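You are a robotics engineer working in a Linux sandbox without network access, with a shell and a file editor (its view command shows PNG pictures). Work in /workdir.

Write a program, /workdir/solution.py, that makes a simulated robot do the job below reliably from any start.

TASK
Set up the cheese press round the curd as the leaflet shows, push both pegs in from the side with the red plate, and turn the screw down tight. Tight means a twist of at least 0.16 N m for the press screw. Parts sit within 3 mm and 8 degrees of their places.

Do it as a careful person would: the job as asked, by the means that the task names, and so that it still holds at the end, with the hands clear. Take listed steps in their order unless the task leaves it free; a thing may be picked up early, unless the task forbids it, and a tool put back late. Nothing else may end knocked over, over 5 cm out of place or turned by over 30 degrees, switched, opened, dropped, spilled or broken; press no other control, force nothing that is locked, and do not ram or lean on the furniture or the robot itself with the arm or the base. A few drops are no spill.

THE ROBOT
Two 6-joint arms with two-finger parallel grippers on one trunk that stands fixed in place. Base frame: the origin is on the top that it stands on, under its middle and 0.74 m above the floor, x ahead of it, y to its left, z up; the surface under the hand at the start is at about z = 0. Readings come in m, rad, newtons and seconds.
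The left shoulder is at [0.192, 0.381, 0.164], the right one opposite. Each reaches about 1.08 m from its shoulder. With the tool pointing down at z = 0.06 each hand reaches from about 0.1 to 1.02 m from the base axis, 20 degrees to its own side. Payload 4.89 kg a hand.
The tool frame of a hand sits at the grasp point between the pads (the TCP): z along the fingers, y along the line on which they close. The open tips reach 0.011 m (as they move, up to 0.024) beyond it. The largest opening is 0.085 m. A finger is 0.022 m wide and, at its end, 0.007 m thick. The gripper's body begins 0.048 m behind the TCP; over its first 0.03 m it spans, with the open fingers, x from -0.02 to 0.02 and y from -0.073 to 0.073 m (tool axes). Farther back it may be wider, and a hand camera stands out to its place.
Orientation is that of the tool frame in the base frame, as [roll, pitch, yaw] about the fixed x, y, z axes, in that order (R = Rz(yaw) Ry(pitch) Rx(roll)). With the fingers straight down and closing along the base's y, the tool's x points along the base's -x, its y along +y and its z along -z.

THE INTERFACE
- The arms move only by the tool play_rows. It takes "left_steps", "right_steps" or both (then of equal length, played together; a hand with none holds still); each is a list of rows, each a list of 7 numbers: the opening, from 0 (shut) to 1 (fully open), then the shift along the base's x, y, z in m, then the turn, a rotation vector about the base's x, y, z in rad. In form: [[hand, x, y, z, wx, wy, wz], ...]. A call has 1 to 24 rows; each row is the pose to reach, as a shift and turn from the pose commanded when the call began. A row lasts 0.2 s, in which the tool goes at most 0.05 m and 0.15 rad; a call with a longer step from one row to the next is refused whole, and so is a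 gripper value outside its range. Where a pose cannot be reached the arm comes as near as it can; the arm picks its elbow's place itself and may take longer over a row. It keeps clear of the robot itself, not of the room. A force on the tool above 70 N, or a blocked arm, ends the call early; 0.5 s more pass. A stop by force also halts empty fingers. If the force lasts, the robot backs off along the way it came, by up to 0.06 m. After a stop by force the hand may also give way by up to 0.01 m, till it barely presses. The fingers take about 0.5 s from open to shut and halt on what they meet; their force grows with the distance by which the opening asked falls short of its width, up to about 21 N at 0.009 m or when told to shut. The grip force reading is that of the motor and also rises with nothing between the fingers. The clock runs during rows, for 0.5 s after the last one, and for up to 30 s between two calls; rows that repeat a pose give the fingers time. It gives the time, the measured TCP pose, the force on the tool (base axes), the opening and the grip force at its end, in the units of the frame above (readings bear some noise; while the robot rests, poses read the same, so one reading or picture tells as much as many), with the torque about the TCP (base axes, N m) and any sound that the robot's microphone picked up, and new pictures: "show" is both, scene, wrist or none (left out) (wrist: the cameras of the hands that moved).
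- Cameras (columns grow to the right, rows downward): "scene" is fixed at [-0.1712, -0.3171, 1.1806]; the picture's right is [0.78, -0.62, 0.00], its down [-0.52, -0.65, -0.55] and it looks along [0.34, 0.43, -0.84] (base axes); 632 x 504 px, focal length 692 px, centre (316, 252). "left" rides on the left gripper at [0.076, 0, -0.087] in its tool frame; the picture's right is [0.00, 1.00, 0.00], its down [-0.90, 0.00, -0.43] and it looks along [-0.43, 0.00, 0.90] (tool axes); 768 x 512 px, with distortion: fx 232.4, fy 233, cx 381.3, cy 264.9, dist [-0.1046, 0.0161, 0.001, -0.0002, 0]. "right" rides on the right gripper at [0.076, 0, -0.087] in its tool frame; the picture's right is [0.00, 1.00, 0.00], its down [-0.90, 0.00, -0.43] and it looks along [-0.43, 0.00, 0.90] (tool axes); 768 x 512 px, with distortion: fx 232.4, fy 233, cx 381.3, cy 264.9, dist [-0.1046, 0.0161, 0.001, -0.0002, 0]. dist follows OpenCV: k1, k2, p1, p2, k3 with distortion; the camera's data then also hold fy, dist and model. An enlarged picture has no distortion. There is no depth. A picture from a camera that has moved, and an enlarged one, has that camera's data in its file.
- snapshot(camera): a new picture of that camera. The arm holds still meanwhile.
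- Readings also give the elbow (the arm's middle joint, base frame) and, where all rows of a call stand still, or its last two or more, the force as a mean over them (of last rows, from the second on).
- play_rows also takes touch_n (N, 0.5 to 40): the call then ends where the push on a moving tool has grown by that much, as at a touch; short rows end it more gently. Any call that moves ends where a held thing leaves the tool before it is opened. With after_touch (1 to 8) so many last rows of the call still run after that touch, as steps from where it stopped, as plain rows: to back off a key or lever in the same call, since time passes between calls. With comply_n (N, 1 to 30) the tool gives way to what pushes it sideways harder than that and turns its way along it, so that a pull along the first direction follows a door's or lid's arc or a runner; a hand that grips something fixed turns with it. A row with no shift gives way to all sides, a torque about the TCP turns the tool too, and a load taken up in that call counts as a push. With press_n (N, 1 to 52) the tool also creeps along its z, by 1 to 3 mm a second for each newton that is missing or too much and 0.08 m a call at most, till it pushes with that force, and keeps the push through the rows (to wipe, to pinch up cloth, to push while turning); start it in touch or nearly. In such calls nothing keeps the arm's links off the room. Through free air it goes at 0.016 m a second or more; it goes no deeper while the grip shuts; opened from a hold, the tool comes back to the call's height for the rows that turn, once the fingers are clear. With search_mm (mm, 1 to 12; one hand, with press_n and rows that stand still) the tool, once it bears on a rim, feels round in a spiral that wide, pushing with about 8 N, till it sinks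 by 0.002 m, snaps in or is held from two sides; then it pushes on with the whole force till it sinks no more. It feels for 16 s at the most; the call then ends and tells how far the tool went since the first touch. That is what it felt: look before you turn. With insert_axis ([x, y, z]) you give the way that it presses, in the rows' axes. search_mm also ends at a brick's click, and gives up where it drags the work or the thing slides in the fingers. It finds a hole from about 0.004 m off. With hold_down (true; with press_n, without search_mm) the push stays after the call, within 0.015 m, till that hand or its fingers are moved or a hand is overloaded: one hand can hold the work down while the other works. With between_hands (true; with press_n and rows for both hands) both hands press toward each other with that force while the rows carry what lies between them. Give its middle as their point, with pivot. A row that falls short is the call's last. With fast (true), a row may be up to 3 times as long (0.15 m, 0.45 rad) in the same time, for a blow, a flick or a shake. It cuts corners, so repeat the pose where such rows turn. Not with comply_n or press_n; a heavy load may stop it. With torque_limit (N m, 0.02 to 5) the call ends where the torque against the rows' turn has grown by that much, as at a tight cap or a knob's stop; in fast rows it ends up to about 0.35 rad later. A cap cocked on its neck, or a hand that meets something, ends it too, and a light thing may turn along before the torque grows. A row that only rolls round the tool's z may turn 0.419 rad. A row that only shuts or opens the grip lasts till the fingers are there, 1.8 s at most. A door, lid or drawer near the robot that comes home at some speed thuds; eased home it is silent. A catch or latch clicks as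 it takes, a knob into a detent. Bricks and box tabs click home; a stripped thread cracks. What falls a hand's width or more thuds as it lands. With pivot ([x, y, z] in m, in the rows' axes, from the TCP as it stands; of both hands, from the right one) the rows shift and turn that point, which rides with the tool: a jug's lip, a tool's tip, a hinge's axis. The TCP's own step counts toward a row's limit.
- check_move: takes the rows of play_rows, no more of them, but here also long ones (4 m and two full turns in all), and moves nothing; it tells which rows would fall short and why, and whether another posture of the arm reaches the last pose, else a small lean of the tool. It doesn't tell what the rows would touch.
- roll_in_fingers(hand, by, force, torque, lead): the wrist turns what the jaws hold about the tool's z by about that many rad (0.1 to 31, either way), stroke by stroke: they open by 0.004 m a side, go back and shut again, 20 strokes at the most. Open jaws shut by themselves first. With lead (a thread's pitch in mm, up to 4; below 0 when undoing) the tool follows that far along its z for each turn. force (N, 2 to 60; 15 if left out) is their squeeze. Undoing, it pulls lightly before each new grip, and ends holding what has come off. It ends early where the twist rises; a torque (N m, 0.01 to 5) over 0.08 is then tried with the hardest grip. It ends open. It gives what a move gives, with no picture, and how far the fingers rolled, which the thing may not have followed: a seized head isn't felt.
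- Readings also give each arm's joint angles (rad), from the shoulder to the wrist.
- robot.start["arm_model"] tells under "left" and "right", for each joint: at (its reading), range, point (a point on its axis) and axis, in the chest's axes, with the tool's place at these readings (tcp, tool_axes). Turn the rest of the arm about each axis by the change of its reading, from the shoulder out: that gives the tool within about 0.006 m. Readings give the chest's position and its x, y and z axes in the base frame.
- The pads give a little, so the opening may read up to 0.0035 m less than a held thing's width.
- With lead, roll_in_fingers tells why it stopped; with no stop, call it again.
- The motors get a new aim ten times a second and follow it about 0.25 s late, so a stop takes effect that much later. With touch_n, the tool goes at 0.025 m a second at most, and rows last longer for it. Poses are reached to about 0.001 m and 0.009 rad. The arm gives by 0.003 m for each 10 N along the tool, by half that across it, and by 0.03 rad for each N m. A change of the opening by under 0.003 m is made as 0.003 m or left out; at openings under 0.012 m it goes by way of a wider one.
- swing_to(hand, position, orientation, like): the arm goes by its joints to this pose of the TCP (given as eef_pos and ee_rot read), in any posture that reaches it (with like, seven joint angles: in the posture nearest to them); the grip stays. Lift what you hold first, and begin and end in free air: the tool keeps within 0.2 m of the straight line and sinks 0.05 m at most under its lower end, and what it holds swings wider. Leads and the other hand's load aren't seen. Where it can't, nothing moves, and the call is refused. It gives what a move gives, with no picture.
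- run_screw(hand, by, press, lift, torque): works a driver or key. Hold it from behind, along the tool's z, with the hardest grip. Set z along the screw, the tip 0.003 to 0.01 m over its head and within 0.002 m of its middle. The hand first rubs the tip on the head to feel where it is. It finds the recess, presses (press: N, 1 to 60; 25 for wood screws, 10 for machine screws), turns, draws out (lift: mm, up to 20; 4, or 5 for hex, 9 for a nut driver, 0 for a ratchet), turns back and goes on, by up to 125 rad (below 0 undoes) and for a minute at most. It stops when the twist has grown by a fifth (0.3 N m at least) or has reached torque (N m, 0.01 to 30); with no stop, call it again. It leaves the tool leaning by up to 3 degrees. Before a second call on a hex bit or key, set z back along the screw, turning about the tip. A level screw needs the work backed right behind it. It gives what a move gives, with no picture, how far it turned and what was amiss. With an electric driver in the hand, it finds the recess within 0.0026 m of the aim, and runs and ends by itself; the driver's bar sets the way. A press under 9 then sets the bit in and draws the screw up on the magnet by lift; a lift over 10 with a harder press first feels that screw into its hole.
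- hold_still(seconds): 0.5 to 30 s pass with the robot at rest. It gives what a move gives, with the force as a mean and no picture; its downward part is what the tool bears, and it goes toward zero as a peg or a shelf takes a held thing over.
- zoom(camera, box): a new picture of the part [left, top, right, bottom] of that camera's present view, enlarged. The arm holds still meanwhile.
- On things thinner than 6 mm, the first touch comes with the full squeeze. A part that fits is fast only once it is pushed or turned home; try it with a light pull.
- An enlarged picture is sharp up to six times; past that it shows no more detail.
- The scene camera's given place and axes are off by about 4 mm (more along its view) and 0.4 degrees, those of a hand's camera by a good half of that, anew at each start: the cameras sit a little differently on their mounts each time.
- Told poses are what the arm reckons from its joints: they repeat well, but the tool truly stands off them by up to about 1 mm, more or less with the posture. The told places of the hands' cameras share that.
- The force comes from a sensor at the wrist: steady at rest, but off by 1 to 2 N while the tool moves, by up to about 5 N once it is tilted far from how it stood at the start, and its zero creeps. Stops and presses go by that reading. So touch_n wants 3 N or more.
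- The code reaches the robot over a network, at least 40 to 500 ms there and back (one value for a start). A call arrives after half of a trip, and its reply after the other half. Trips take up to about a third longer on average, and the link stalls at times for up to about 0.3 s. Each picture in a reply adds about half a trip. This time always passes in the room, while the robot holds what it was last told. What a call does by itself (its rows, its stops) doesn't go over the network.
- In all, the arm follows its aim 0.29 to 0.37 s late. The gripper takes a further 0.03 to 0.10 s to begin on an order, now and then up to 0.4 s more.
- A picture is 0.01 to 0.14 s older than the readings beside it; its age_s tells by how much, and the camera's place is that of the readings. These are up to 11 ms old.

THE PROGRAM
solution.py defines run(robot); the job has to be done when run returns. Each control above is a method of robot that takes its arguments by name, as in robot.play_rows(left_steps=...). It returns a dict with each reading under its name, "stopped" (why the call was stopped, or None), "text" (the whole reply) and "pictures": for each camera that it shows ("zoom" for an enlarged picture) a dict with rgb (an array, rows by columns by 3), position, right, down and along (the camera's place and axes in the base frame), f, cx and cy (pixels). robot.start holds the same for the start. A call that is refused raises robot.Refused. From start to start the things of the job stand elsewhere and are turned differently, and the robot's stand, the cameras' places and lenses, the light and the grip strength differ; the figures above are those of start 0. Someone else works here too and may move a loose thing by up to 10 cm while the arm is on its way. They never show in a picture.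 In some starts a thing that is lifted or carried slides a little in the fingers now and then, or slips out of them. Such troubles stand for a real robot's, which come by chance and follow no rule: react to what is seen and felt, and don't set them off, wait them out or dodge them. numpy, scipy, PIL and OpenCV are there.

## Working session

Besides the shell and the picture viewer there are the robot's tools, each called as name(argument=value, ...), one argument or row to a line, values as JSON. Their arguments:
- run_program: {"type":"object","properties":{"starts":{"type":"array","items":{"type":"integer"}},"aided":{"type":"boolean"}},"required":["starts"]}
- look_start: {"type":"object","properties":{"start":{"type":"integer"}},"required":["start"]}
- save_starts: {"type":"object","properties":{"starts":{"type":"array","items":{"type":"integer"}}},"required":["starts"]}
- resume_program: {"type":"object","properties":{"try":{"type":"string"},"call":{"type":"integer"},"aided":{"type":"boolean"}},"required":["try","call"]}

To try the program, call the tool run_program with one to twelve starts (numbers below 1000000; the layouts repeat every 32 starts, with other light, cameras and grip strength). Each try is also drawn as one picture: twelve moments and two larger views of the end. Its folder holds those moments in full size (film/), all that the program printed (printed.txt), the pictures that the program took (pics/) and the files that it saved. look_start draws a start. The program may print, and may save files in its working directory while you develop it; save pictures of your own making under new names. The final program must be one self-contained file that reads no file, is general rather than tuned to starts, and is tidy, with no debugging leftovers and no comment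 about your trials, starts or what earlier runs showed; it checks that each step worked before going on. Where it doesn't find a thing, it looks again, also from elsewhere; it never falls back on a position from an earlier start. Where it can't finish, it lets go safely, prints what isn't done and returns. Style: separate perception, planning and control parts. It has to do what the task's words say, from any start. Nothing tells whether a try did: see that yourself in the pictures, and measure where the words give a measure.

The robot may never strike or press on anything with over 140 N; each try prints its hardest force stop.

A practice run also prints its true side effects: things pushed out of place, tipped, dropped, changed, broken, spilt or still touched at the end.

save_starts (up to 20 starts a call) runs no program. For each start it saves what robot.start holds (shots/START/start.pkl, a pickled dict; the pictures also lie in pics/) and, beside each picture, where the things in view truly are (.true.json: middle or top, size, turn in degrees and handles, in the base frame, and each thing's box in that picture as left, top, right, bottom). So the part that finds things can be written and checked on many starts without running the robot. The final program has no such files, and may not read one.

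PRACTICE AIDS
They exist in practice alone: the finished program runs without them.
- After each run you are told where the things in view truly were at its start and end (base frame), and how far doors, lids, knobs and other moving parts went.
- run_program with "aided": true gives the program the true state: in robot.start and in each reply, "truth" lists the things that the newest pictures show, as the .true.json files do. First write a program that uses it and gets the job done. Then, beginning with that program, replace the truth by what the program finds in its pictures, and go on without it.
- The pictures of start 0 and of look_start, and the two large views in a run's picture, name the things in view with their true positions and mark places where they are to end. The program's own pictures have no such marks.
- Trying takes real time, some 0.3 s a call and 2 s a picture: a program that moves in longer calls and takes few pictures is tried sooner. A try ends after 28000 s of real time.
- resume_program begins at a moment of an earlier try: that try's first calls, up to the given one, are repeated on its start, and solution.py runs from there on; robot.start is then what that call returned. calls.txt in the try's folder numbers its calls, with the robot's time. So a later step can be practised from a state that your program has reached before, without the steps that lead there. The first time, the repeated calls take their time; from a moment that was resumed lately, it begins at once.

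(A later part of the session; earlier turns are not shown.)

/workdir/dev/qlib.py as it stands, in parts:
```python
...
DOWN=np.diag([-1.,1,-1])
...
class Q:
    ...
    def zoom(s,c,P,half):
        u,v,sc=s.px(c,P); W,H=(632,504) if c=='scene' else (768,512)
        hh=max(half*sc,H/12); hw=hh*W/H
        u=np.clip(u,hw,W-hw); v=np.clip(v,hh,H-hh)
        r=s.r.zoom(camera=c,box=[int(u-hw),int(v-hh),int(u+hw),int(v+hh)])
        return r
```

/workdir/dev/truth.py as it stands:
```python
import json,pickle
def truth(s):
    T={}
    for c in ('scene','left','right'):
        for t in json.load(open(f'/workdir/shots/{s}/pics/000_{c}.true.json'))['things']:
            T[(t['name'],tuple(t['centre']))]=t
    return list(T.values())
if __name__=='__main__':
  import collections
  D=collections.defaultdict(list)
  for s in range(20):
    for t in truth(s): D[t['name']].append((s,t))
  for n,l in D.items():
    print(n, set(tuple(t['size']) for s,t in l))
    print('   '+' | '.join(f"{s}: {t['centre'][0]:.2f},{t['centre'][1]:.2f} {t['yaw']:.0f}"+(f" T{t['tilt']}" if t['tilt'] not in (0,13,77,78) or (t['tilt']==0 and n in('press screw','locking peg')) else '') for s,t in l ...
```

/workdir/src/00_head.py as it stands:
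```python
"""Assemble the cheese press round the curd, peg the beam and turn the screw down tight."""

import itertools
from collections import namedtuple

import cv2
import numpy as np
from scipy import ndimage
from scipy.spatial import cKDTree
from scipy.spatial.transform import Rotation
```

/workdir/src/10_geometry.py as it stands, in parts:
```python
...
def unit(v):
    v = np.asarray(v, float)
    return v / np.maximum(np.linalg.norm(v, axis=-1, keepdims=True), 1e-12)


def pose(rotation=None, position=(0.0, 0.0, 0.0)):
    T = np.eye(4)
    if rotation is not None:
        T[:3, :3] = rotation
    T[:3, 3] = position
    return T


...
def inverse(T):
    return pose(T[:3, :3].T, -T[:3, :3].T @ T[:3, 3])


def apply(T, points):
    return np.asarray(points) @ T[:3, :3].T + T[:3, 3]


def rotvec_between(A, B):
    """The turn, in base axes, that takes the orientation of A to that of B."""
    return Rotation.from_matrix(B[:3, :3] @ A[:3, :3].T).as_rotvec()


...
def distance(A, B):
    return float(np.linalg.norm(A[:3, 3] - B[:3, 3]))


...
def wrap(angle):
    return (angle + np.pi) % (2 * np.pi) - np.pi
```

View /workdir/viz/a.png

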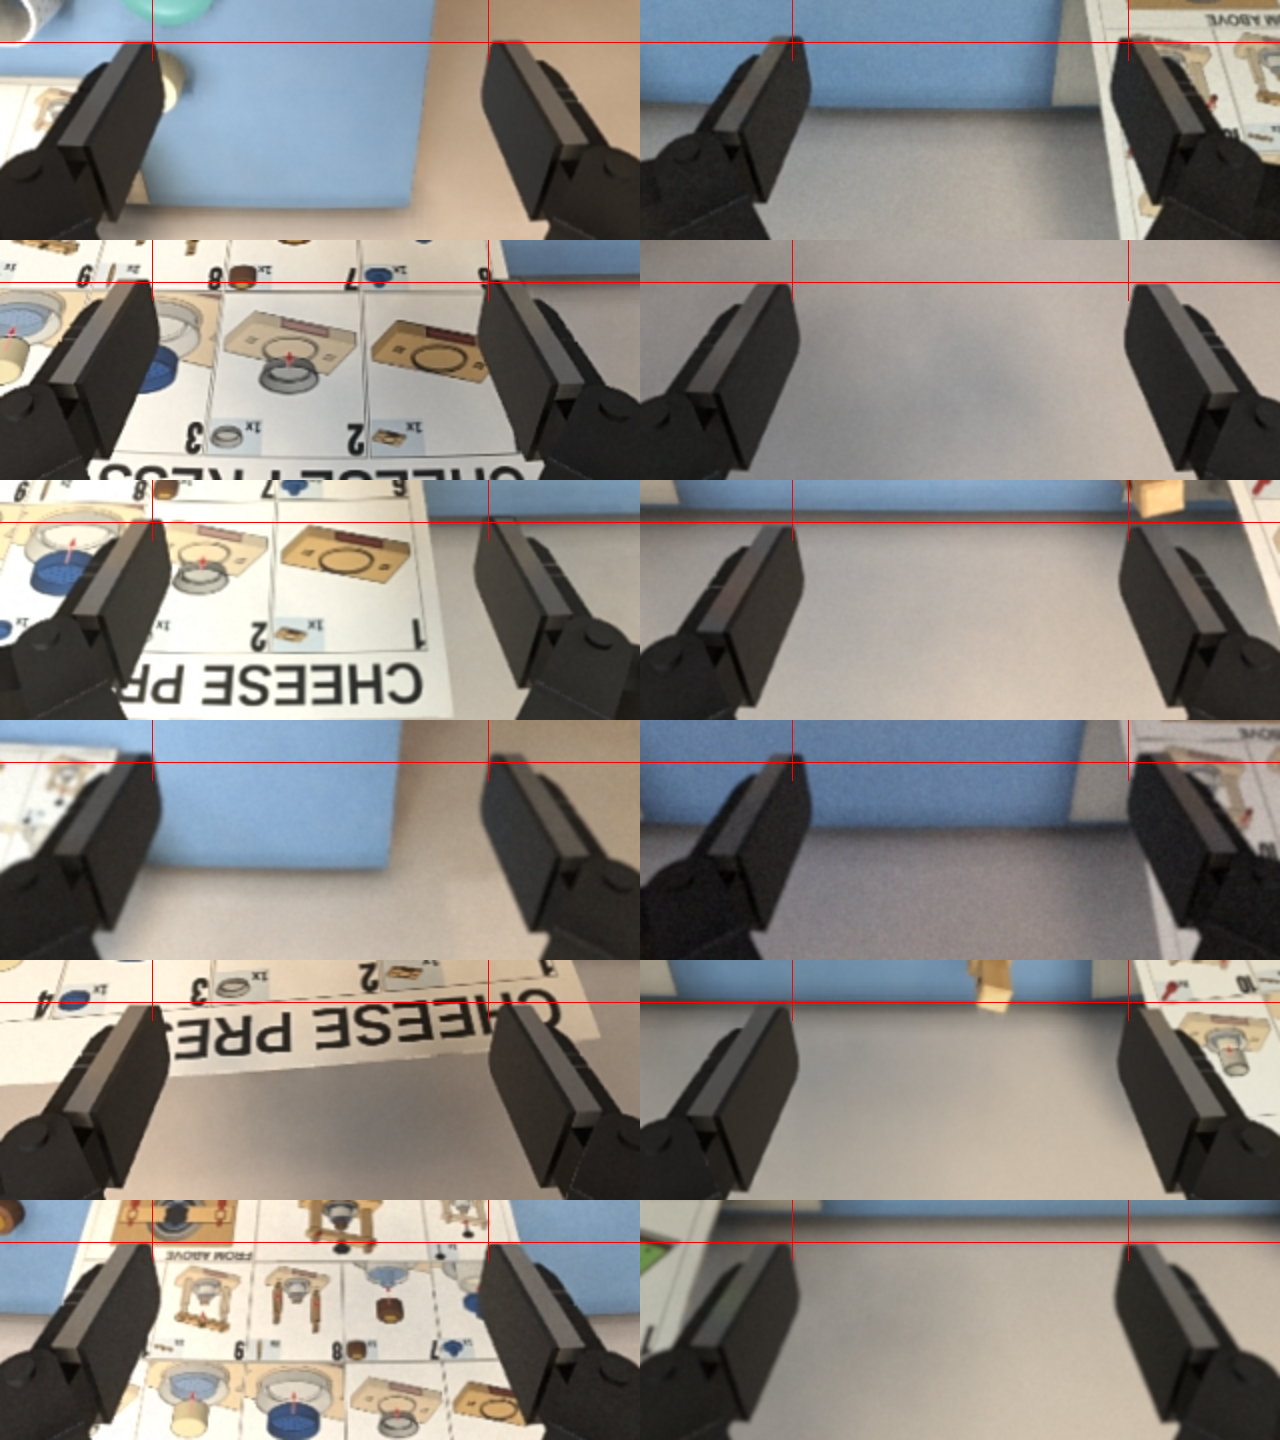

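```bash
cd /workdir
cat > src/20_solids.py <<'EOF'
# ======================================================================================
# Solids: the shapes that parts and grippers are modelled from
# ======================================================================================

Ridges = namedtuple("Ridges", "point tangent normal1 normal2 radius")
Outline = namedtuple("Outline", "point tangent normal weight")


def join(items):
    return type(items[0])(*[np.concatenate(field) for field in zip(*items)])


def spread(length, spacing, least=2):
    """Fractions spread evenly over a length."""
    n = max(least, int(round(length / spacing)))
    return (np.arange(n) + 0.5) / n


def straight_ridge(a, b, normal1, normal2, radius, spacing):
    a, b = np.asarray(a, float), np.asarray(b, float)
    t = 0.06 + 0.88 * spread(np.linalg.norm(b - a), spacing, 4)[:, None]
    same = np.ones_like(t)
    return Ridges(a + t * (b - a), same * unit(b - a), same * normal1, same * normal2, same[:, 0] * radius)


class Solid:
    """A shape in its own frame, which stands at `place` in the frame of its body."""

    def __init__(self, colour, place, low, high):
        self.colour = colour
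        self.place = np.eye(4) if place is None else place
        self.unplace = inverse(self.place)
        self.low, self.high = np.asarray(low, float), np.asarray(high, float)

    def depth(self, points):
        """Signed distance from the surface, negative inside."""
        return self.local_depth(apply(self.unplace, points))

    def placed(self, ridges):
        R = self.place[:3, :3].T
        return Ridges(apply(self.place, ridges.point), ridges.tangent @ R, ridges.normal1 @ R,
                      ridges.normal2 @ R, ridges.radius)

    def corners(self):
        return apply(self.place, list(itertools.product(*zip(self.low, self.high))))

    def limbs(self, eye, spacing):
        """Where a curved surface turns away from the eye."""
        return []


class Block(Solid):
    """A box with rounded edges, or with a bevel (inset, height) round its top."""

    def __init__(self, low, high, colour=None, radius=0.0, bevel=None, place=None):
        super().__init__(colour, place, low, high)
        self.middle, self.half = (self.low + self.high) / 2, (self.high - self.low) / 2
        self.radius, self.bevel = radius, bevel

    def local_depth(self, points):
        q = np.abs(points - self.middle) - self.half + self.radius
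        outside = np.maximum(q, 0)
        d = (np.sqrt(np.einsum("...i,...i", outside, outside)) - self.radius
             + np.minimum(np.maximum(np.maximum(q[..., 0], q[..., 1]), q[..., 2]), 0))
        if self.bevel:
            nz, nr = unit(self.bevel)
            side = np.maximum(q[..., 0], q[..., 1]) - self.radius
            d = np.maximum(d, nr * side + nz * (points[..., 2] - self.high[2] + self.bevel[1]))
        return d

    def ridges(self, spacing):
        found = []
        axes = np.eye(3)
        for i, s, t in itertools.product(range(3), (-1, 1), (-1, 1)):
            j, k = (i + 1) % 3, (i + 2) % 3
            n1, n2 = s * axes[j], t * axes[k]
            centre = self.middle + (n1 + n2) * (self.half - self.radius)
            reach = axes[i] * (self.half - self.radius)
            if self.bevel and (n1 + n2)[2] > 0:
                side = n1 + n2 - Z
                slope = unit(side * self.bevel[1] + Z * self.bevel[0])
                foot, brim = centre - Z * self.bevel[1], centre - side * self.bevel[0]
                short = reach - axes[i] * self.bevel[0]
                found += [straight_ridge(foot - reach, foot + reach, side, slope, 0, spacing),
                          straight_ridge(brim - short, brim + short, slope, Z, 0, spacing)]
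            else:
                found.append(straight_ridge(centre - reach, centre + reach, n1, n2, self.radius, spacing))
        return self.placed(join(found))

    def skin(self, spacing):
        points, normals = [], []
        for i, s in itertools.product(range(3), (-1, 1)):
            ticks = [self.low[a] + 2 * self.half[a] * spread(2 * self.half[a], spacing) for a in range(3)]
            ticks[i] = [self.middle[i] + s * self.half[i]]
            points.append(np.array(list(itertools.product(*ticks))))
            normals.append(np.tile(s * np.eye(3)[i], (len(points[-1]), 1)))
        return apply(self.place, np.vstack(points)), np.vstack(normals) @ self.place[:3, :3].T


class Lathe(Solid):
    """A solid of revolution about z. Its profile is a counter-clockwise loop of (r, z[, rounding])."""

    def __init__(self, profile, colour=None, place=None):
        self.start = np.array([v[:2] for v in profile], float)
        self.rounding = np.array([v[2] if len(v) > 2 else 0.0 for v in profile])
        self.step = np.roll(self.start, -1, 0) - self.start
        self.normal = unit(self.step[:, ::-1] * [1, -1])
        self.faces = np.flatnonzero(2 * self.start[:, 0] + self.step[:, 0] > 0)
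        r = self.start[:, 0].max()
        super().__init__(colour, place, (-r, -r, self.start[:, 1].min()), (r, r, self.start[:, 1].max()))

    def local_depth(self, points):
        r, z = np.hypot(points[..., 0], points[..., 1]), points[..., 2]
        nearest = np.full(r.shape, np.inf)
        inside = np.zeros(r.shape, bool)
        for i in self.faces:
            (dr, dz), pr, pz = self.step[i], r - self.start[i, 0], z - self.start[i, 1]
            t = np.clip((pr * dr + pz * dz) / (dr * dr + dz * dz), 0, 1)
            nearest = np.minimum(nearest, (pr - t * dr) ** 2 + (pz - t * dz) ** 2)
            if dz:
                inside ^= ((pz < 0) != (pz < dz)) & (pr < pz * dr / dz)
        return np.where(inside, -1, 1) * np.sqrt(nearest)

    @staticmethod
    def revolve(rz, angles):
        rz = np.broadcast_to(rz, (len(angles), 2))
        return np.column_stack([rz[:, 0] * np.cos(angles), rz[:, 0] * np.sin(angles), rz[:, 1]])

    def ridges(self, spacing):
        found = []
        for i in np.flatnonzero(self.start[:, 0] > 0):
            n1, n2, radius = self.normal[i - 1], self.normal[i], self.rounding[i]
            centre = self.start[i] - radius * (n1 + n2) / (1 + n1 @ n2)
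            a = 2 * np.pi * spread(2 * np.pi * self.start[i, 0], spacing, 16)
            found.append(Ridges(self.revolve(centre, a), self.revolve((1, 0), a + np.pi / 2), self.revolve(n1, a),
                                self.revolve(n2, a), np.full(len(a), radius)))
        return self.placed(join(found))

    def limbs(self, eye, spacing):
        eye = apply(self.unplace, eye)
        R = self.place[:3, :3].T
        found = []
        for i in self.faces:
            (r, z), (nr, nz), length = self.start[i], self.normal[i], np.linalg.norm(self.step[i])
            cosine = (nr * r - nz * (eye[2] - z)) / (nr * np.hypot(eye[0], eye[1]) + 1e-12)
            if nr > 0.3 and abs(cosine) < 0.95 and length > 3 * MM:
                rz = self.start[i] + (0.1 + 0.8 * spread(length, spacing / 2)[:, None]) * self.step[i]
                for sign in (-1, 1):
                    a = np.full(len(rz), np.arctan2(eye[1], eye[0]) + sign * np.arccos(cosine))
                    found.append(Outline(apply(self.place, self.revolve(rz, a)),
                                         self.revolve(unit(self.step[i]), a) @ R,
                                         self.revolve(self.normal[i], a) @ R, np.ones(len(a))))
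        return found

    def skin(self, spacing):
        points, normals = [], []
        for i in self.faces:
            for k, t in enumerate(spread(np.linalg.norm(self.step[i]), spacing, 1)):
                rz = self.start[i] + t * self.step[i]
                a = 2 * np.pi * spread(2 * np.pi * rz[0], spacing, 6) + k + i
                points.append(self.revolve(rz, a))
                normals.append(self.revolve(self.normal[i], a))
        return apply(self.place, np.vstack(points)), np.vstack(normals) @ self.place[:3, :3].T


def cylinder(radius, low, high, colour=None, rounding=0.0, place=None):
    return Lathe([(0, low), (radius, low, rounding), (radius, high, rounding), (0, high)], colour, place)


class Body:
    """Solids joined together, less the holes cut from them."""

    def __init__(self, solids, holes=(), spacing=3 * MM):
        self.solids, self.holes, self.spacing = list(solids), list(holes), spacing
        corners = np.vstack([s.corners() for s in self.solids])
        self.low, self.high = corners.min(0), corners.max(0)
        self.middle = (self.low + self.high) / 2
        self.radius = np.linalg.norm(self.high - self.middle)

    def depth(self, points, within=np.inf):
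        """Signed distance of points; beyond `within` it is only a lower bound."""
        points = np.asarray(points)
        gap = np.maximum(np.abs(points - self.middle) - (self.high - self.middle), 0)
        d = np.sqrt(np.einsum("...i,...i", gap, gap))
        near = d <= within
        if near.any():
            p = points[near]
            exact = np.min([s.depth(p) for s in self.solids], axis=0)
            for hole in self.holes:
                exact = np.maximum(exact, -hole.depth(p))
            d[near] = exact
        return d

    @cached_property
    def ridges(self):
        found = [s.ridges(self.spacing) for s in self.solids]
        for hole in self.holes:
            rim = hole.ridges(self.spacing / 2)
            mouth = np.abs(np.min([s.depth(rim.point) for s in self.solids], axis=0)) < 0.2 * MM
            rim = Ridges(*[field[mouth] for field in rim])
            opens1 = (np.min([s.depth(rim.point + MM * rim.normal1) for s in self.solids], axis=0) > 0.5 * MM)[:, None]
            found.append(rim._replace(normal1=np.where(opens1, rim.normal1, -rim.normal1),
                                      normal2=np.where(opens1, -rim.normal2, rim.normal2)))
        return join(found)

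    def outline(self, eye):
        """The edges that may show to an eye at this place, hidden or not."""
        r = self.ridges
        sight = unit(eye - r.point)
        facing1, facing2 = np.sum(r.normal1 * sight, 1) > 0, np.sum(r.normal2 * sight, 1) > 0
        crest = unit(r.normal1 + r.normal2)
        across = unit(np.cross(r.tangent, sight))
        across *= np.sign(np.sum(across * crest, 1))[:, None]
        contour = facing1 != facing2
        normal = np.where(contour[:, None], across, crest)
        weight = np.where(contour, 1.0, np.where(r.radius > 0, 0.05, 0.6))
        keep = facing1 | facing2
        found = Outline((r.point + r.radius[:, None] * normal)[keep], r.tangent[keep], normal[keep], weight[keep])
        return join([found] + [limb for s in self.solids for limb in s.limbs(eye, self.spacing)])

    def skin(self, spacing):
        """Points on the outside, with their normals and colours."""
        points, normals, colours = [], [], []
        for s in self.solids:
            p, n = s.skin(spacing)
            outside = (self.depth(p + 0.6 * MM * n) > 0.3 * MM) & (self.depth(p) < 1.2 * MM)
            points.append(p[outside])
            normals.append(n[outside])
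            colours += [s.colour] * int(outside.sum())
        return np.vstack(points), np.vstack(normals), np.array(colours)


def hidden(points, eye, things):
    """Which points are screened from the eye by one of the (body, pose) things."""
    reach = np.linalg.norm(eye - points, axis=1)
    sight = (eye - points) / reach[:, None]
    steps = np.concatenate([0.5 * MM * 1.15 ** np.arange(28), np.arange(0.025, 0.2, 0.004), np.arange(0.2, 0.7, 0.012)])
    slack = np.minimum(0.015 * steps, MM) - 0.1 * MM
    screened = np.zeros(len(points), bool)
    for body, T in things:
        to_middle = apply(T, body.middle) - points
        along = np.clip(np.sum(to_middle * sight, 1), 0, reach)
        rays = np.flatnonzero(~screened & (np.linalg.norm(to_middle - along[:, None] * sight, axis=1) < body.radius))
        ray, step = np.nonzero((np.abs(steps - along[rays, None]) < body.radius) & (steps < reach[rays, None] - 0.015))
        ray = rays[ray]
        samples = apply(inverse(T), points[ray] + steps[step, None] * sight[ray])
        screened[ray[body.depth(samples, MM) < slack[step]]] = True
    return screened
EOF
cat > src/50_kinematics.py <<'EOF'
# ======================================================================================
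# Planning: kinematics
# ======================================================================================


class Kinematics:
    """Closed-form kinematics of one arm; the left arm is the mirror image of the right."""

    JOINTS = [0, 1, 3, 4, 5, 6]

    def __init__(self, model, chest):
        point = np.array(model["point"])[self.JOINTS] + chest
        axis = np.array(model["axis"])[self.JOINTS]
        self.mirror = np.array([1.0, np.sign(axis[0, 2]), 1.0])
        self.limits = np.array(model["range"])[self.JOINTS] + [0.04, -0.04]
        self.base = point[0]
        across = axis[1] * self.mirror[1]
        self.shoulder_offset, self.elbow_offset, _, self.wrist_offset = (point[1:5] - self.base) @ across
        self.upper_arm = np.linalg.norm(np.cross(point[2] - point[1], across))
        self.forearm = np.linalg.norm(np.cross(point[3] - point[2], across))
        self.wrist = abs((point[5] - point[4]) @ axis[4])
        self.hand = abs((np.array(model["tcp"]) + chest - point[4]) @ axis[5])

    def chain(self, q):
        """For rows of joint angles: named points and directions of the arm, and the tool's poses."""
        q = np.atleast_2d(q)
        cos, sin = (lambda a: np.cos(a)[:, None]), (lambda a: np.sin(a)[:, None])
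        out, side = cos(q[:, 0]) * X + sin(q[:, 0]) * Y, cos(q[:, 0]) * Y - sin(q[:, 0]) * X
        pitch, lean = q[:, 1] + q[:, 2] - q[:, 3], q[:, 4] - np.pi / 2
        link = cos(pitch) * out - sin(pitch) * Z
        tool_z = -cos(lean) * (sin(pitch) * out + cos(pitch) * Z) - sin(lean) * side
        tool_x = -cos(q[:, 5]) * link - sin(q[:, 5]) * np.cross(tool_z, link)
        elbow = self.upper_arm * (sin(q[:, 1]) * out + cos(q[:, 1]) * Z)
        wrist = elbow + self.forearm * (sin(q[:, 1] + q[:, 2]) * out + cos(q[:, 1] + q[:, 2]) * Z)
        knuckle = wrist + self.wrist_offset * side + self.wrist * link
        side, link, tool_z, tool_x, elbow, wrist, knuckle = (
            v * self.mirror for v in (side, link, tool_z, tool_x, elbow, wrist, knuckle))
        T = np.tile(np.eye(4), (len(q), 1, 1))
        T[:, :3] = np.stack([tool_x, np.cross(tool_z, tool_x), tool_z, self.base + knuckle + self.hand * tool_z], -1)
        return dict(side=side, link=link, elbow=self.base + elbow, wrist=self.base + wrist,
                    knuckle=self.base + knuckle, tool=T)

    def forward(self, q):
        return self.chain(q)["tool"][0]

    def solve(self, poses):
        """Joint angles, elbow up, for one or more tool poses; NaN where there are none."""
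        T = np.reshape(poses, (-1, 4, 4))
        tool_x, tool_z = T[:, :3, 0] * self.mirror, T[:, :3, 2] * self.mirror
        knuckle = (T[:, :3, 3] - self.base) * self.mirror - self.hand * tool_z
        dot = lambda a, b: np.sum(a * b, -1)
        with np.errstate(invalid="ignore", divide="ignore"):
            pan = wrap(np.arctan2(knuckle[:, 1], knuckle[:, 0])
                       - np.arcsin(self.wrist_offset / np.hypot(knuckle[:, 0], knuckle[:, 1])))
            out = np.outer(np.cos(pan), X) + np.outer(np.sin(pan), Y)
            lean = np.arcsin(np.clip(-dot(tool_z, np.cross(Z, out)), -1, 1))
            pitch = np.arctan2(-dot(tool_z, out), -tool_z[:, 2])
            link = np.cos(pitch)[:, None] * out - np.outer(np.sin(pitch), Z)
            wrist = knuckle - self.wrist * link
            far, high = dot(wrist, out), wrist[:, 2]
            elbow = np.arccos((far ** 2 + high ** 2 - self.upper_arm ** 2 - self.forearm ** 2)
                              / (2 * self.upper_arm * self.forearm))
            shoulder = np.arctan2(far, high) - np.arctan2(self.forearm * np.sin(elbow),
                                                          self.upper_arm + self.forearm * np.cos(elbow))
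            bend = wrap(shoulder + elbow - pitch - self.limits[3].mean()) + self.limits[3].mean()
            roll = np.arctan2(-dot(tool_x, np.cross(tool_z, link)), -dot(tool_x, link))
            q = np.column_stack([pan, shoulder, elbow, bend, lean + np.pi / 2, roll])
            usable = np.all((q > self.limits[:, 0]) & (q < self.limits[:, 1]), 1) & (elbow > 0.3) & (np.abs(lean) < 1.25)
        q[~usable] = np.nan
        return q if np.ndim(poses) == 3 else q[0]
EOF
sed -i 's/^from collections import namedtuple/from collections import namedtuple\nfrom functools import cached_property, lru_cache/' src/00_head.py
cat > dev/load.py <<'EOF'
import glob,sys,os
def load(ns, upto=99, root='/workdir/src'):
    for f in sorted(glob.glob(root+'/*.py')):
        if int(os.path.basename(f)[:2])<=upto:
            exec(compile(open(f).read(),f,'exec'),ns)
EOF
cat > dev/t.py <<'EOF'
import sys,pickle; sys.path.insert(0,'/workdir/dev')
from load import load; load(globals())
for s in (0,5,13):
    st=pickle.load(open(f'/workdir/shots/{s}/start.pkl','rb'))
    for h in ('left','right'):
        k=Kinematics(st['arm_model'][h],st['chest position'])
        q=np.array(st[h+'_joint angles'])[k.JOINTS]
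        T=pose(Rotation.from_euler('xyz',st[h+'_ee_rot']).as_matrix(),st[h+'_eef_pos'])
        print(np.round(k.forward(q)-T,4)[:3].ravel(), np.round(k.solve(T)-q,3))
        Q=np.random.uniform([-2,-1,.5,0,.5,-3],[2,1,2.5,3,2.6,3],(1000,6))
        e=np.abs(k.solve(k.chain(Q)['tool'])-Q).max(1); print(np.mean(e<1e-6),np.isnan(e).mean())
EOF
python3 dev/t.py
```

```text
[-0.      0.0004 -0.0002 -0.0008  0.0004  0.      0.0006 -0.0004  0.0002
  0.0006 -0.      0.0001] [ 0.001  0.002 -0.002  0.    -0.     0.002]
0.889 0.06
[-0.     -0.0016  0.0009 -0.0001 -0.0016  0.     -0.0002  0.0001 -0.0009
 -0.0002  0.      0.0003] [-0.001  0.     0.    -0.    -0.001  0.001]
0.885 0.067
[-0.     -0.0006  0.0001 -0.0002 -0.0006  0.     -0.0004  0.0003 -0.0001
 -0.0004 -0.      0.0002] [ 0.     0.001 -0.001 -0.     0.    -0.   ]
0.857 0.087
[ 0.     -0.0004 -0.001   0.0001 -0.0004  0.     -0.0001 -0.0001  0.001
 -0.0001  0.     -0.0006] [-0.    -0.001 -0.    -0.001 -0.001  0.   ]
0.859 0.067
[-0.      0.0004 -0.0011 -0.0001  0.0004  0.     -0.0007 -0.0004  0.0011
 -0.0007 -0.      0.0004] [-0.001 -0.001  0.002  0.003  0.    -0.   ]
0.863 0.077
[ 0.      0.0014  0.0001  0.0005  0.0014 -0.     -0.0006  0.0003 -0.0001
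 -0.0006 -0.      0.0003] [-0.    -0.001  0.003  0.001 -0.001 -0.002]
0.88 0.054
```

```bash
cd /workdir; cat > dev/build.py <<'EOF'
import glob,sys
parts=[open(f).read().strip('\n') for f in sorted(glob.glob('/workdir/src/*.py'))]
src='\n\n\n'.join(parts)+'\n'
for extra in sys.argv[1:]:
    src+='\n\n'+open(extra).read()
open('/workdir/solution.py','w').write(src)
print(src.count('\n'),'lines')
EOF
cat > dev/exp1.py <<'EOF'
import sys,os,time,pickle
sys.path.insert(0,'/workdir/dev')
from qlib import Q,rz,DOWN
def run(robot):
    q=Q(robot)
    K={h:Kinematics(robot.start['arm_model'][h],robot.start['chest position']) for h in ('left','right')}
    def goto(h,T):
        q1=K[h].solve(T)
        if np.isnan(q1).any(): return False
        p,R=q.pose(h); T0=pose(R,p); q0=K[h].solve(T0)
        n=int(np.ceil(np.abs(q1-q0).sum()/0.02))+1
        Ts=K[h].chain(q0+(q1-q0)*np.linspace(0,1,n+1)[:,None])['tool']
        for t in Ts: t[2,3]=max(t[2,3],min(T[2,3],T0[2,3]))
        rows=[];last=T0
        for a,b in zip(Ts[1:],list(Ts[2:])+[None]):
            if b is None or distance(b,last)>0.046 or np.linalg.norm(rotvec_between(last,b))>0.14: rows.append(a); last=a
        for i in range(0,len(rows),18):
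            ch=rows[i:i+18]
            q.last=robot.play_rows(**{h+'_steps':[[q.open[h],*map(float,t[:3,3]-T0[:3,3]),*map(float,rotvec_between(T0,t))] for t in ch]})
            if q.last['stopped']: print(q.last['stopped'])
            T0=ch[-1]
        return True
    T={}
    for t in robot.start['truth']: T.setdefault(t['name'],[]).append(np.array(t['centre']))
    out=[]
    def views(h,items):
      for yaw in (-2.2,-0.9,0.3,1.5,2.4):
        for n,half in items:
          for i,P in enumerate(T[n]):
            R=rz(yaw)@DOWN
            for off in ((0.03,0.2) if yaw in (-0.9,1.5) or 'base' in n else (0.2,)):
                c=np.array([P[0],P[1],0.26+0.087])+R[:,0]*off
                p=c-R@[0.076,0,-0.087]
                if p[0]>0.58 or p[0]<0.13: continue
                if p[0]>0.5: p[2]=0.3
                if np.hypot(p[0]-0.06,abs(p[1])-0.42)<0.3: continue
                if not goto(h,pose(R,p)): continue
                robot.hold_still(seconds=0.5)
                r=q.zoom(h,P,half)
                pp,RR=q.pose(h)
                out.append(dict(name=n,i=i,hand=h,pic=r['pictures']['zoom'],tool=pose(RR,pp)))
    goto('right',pose(rz(-0.5)@DOWN,[0.45,-0.62,0.34]))
    views('left',[('cheese press base',0.12),('cross beam',0.11),('whey dish',0.065),('drainer',0.045),('round curd',0.04),('mould hoop',0.05)])
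    goto('left',pose(rz(0.5)@DOWN,[0.45,0.62,0.34]))
    views('right',[('follower',0.04),('press post',0.12),('locking peg',0.04),('pressure block',0.04),('press screw',0.06),('cheese press base',0.12)])
    pickle.dump((out,robot.start['truth']),open('views.pkl','wb'))
    print(len(out))
EOF
python3 dev/build.py dev/exp1.py
```

```text
465 lines
```

run_program(
  starts=[2],
  aided=true,
)

```text
start 2: the program ran to its end; ended at 205 s after 174 calls; force stops 0; side effects: none; picture: runs/005_start2/film.png
truly, at the start (base frame, m): cheese press base middle [0.349, 0.012, 0.021], turned 91.0 degrees; press post middle [0.181, -0.185, 0.096], turned 175.0 degrees; locking peg middle [0.316, -0.348, 0.006], turned -2.0 degrees; press post middle [0.592, -0.237, 0.096], turned 13.0 degrees; locking peg middle [0.252, -0.197, 0.006], turned 58.0 degrees; whey dish middle [0.144, 0.274, 0.012], turned 128.0 degrees; drainer middle [0.318, 0.472, 0.009], turned -74.0 degrees; round curd middle [0.273, 0.362, 0.018], turned 87.0 degrees; mould hoop middle [0.432, 0.228, 0.026], turned 36.0 degrees; follower middle [0.355, -0.174, 0.017], turned -59.0 degrees; pressure block middle [0.247, -0.261, 0.013], turned 96.0 degrees; cross beam middle [0.181, 0.024, 0.015], turned -100.0 degrees; press screw middle [0.406, -0.338, 0.016], turned -146.0 degrees; leaflet middle [0.61, 0.028, 0.133], turned -89.0 degrees; gingerbread man middle [0.46, -0.445, 0.045], turned -90.0 degrees; post holder middle [0.445, -0.24, 0.017], turned -90.0 degrees
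truly, at the end (base frame, m): cheese press base middle [0.349, 0.012, 0.021], turned 91.0 degrees; press post middle [0.181, -0.185, 0.096], turned 175.0 degrees; locking peg middle [0.316, -0.348, 0.006], turned -2.0 degrees; press post middle [0.592, -0.237, 0.096], turned 13.0 degrees; locking peg middle [0.252, -0.197, 0.006], turned 58.0 degrees; whey dish middle [0.144, 0.274, 0.012], turned 128.0 degrees; drainer middle [0.318, 0.472, 0.009], turned -74.0 degrees; round curd middle [0.273, 0.362, 0.018], turned 87.0 degrees; mould hoop middle [0.432, 0.228, 0.026], turned 36.0 degrees; follower middle [0.355, -0.174, 0.017], turned -59.0 degrees; pressure block middle [0.247, -0.261, 0.013], turned 96.0 degrees; cross beam middle [0.181, 0.024, 0.015], turned -100.0 degrees; press screw middle [0.406, -0.338, 0.016], turned -146.0 degrees; leaflet middle [0.61, 0.028, 0.133], turned -89.0 degrees; post holder middle [0.445, -0.24, 0.017], turned -90.0 degrees; peg rest middle [0.26, -0.34, 0.007], turned -90.0 degrees
56
```

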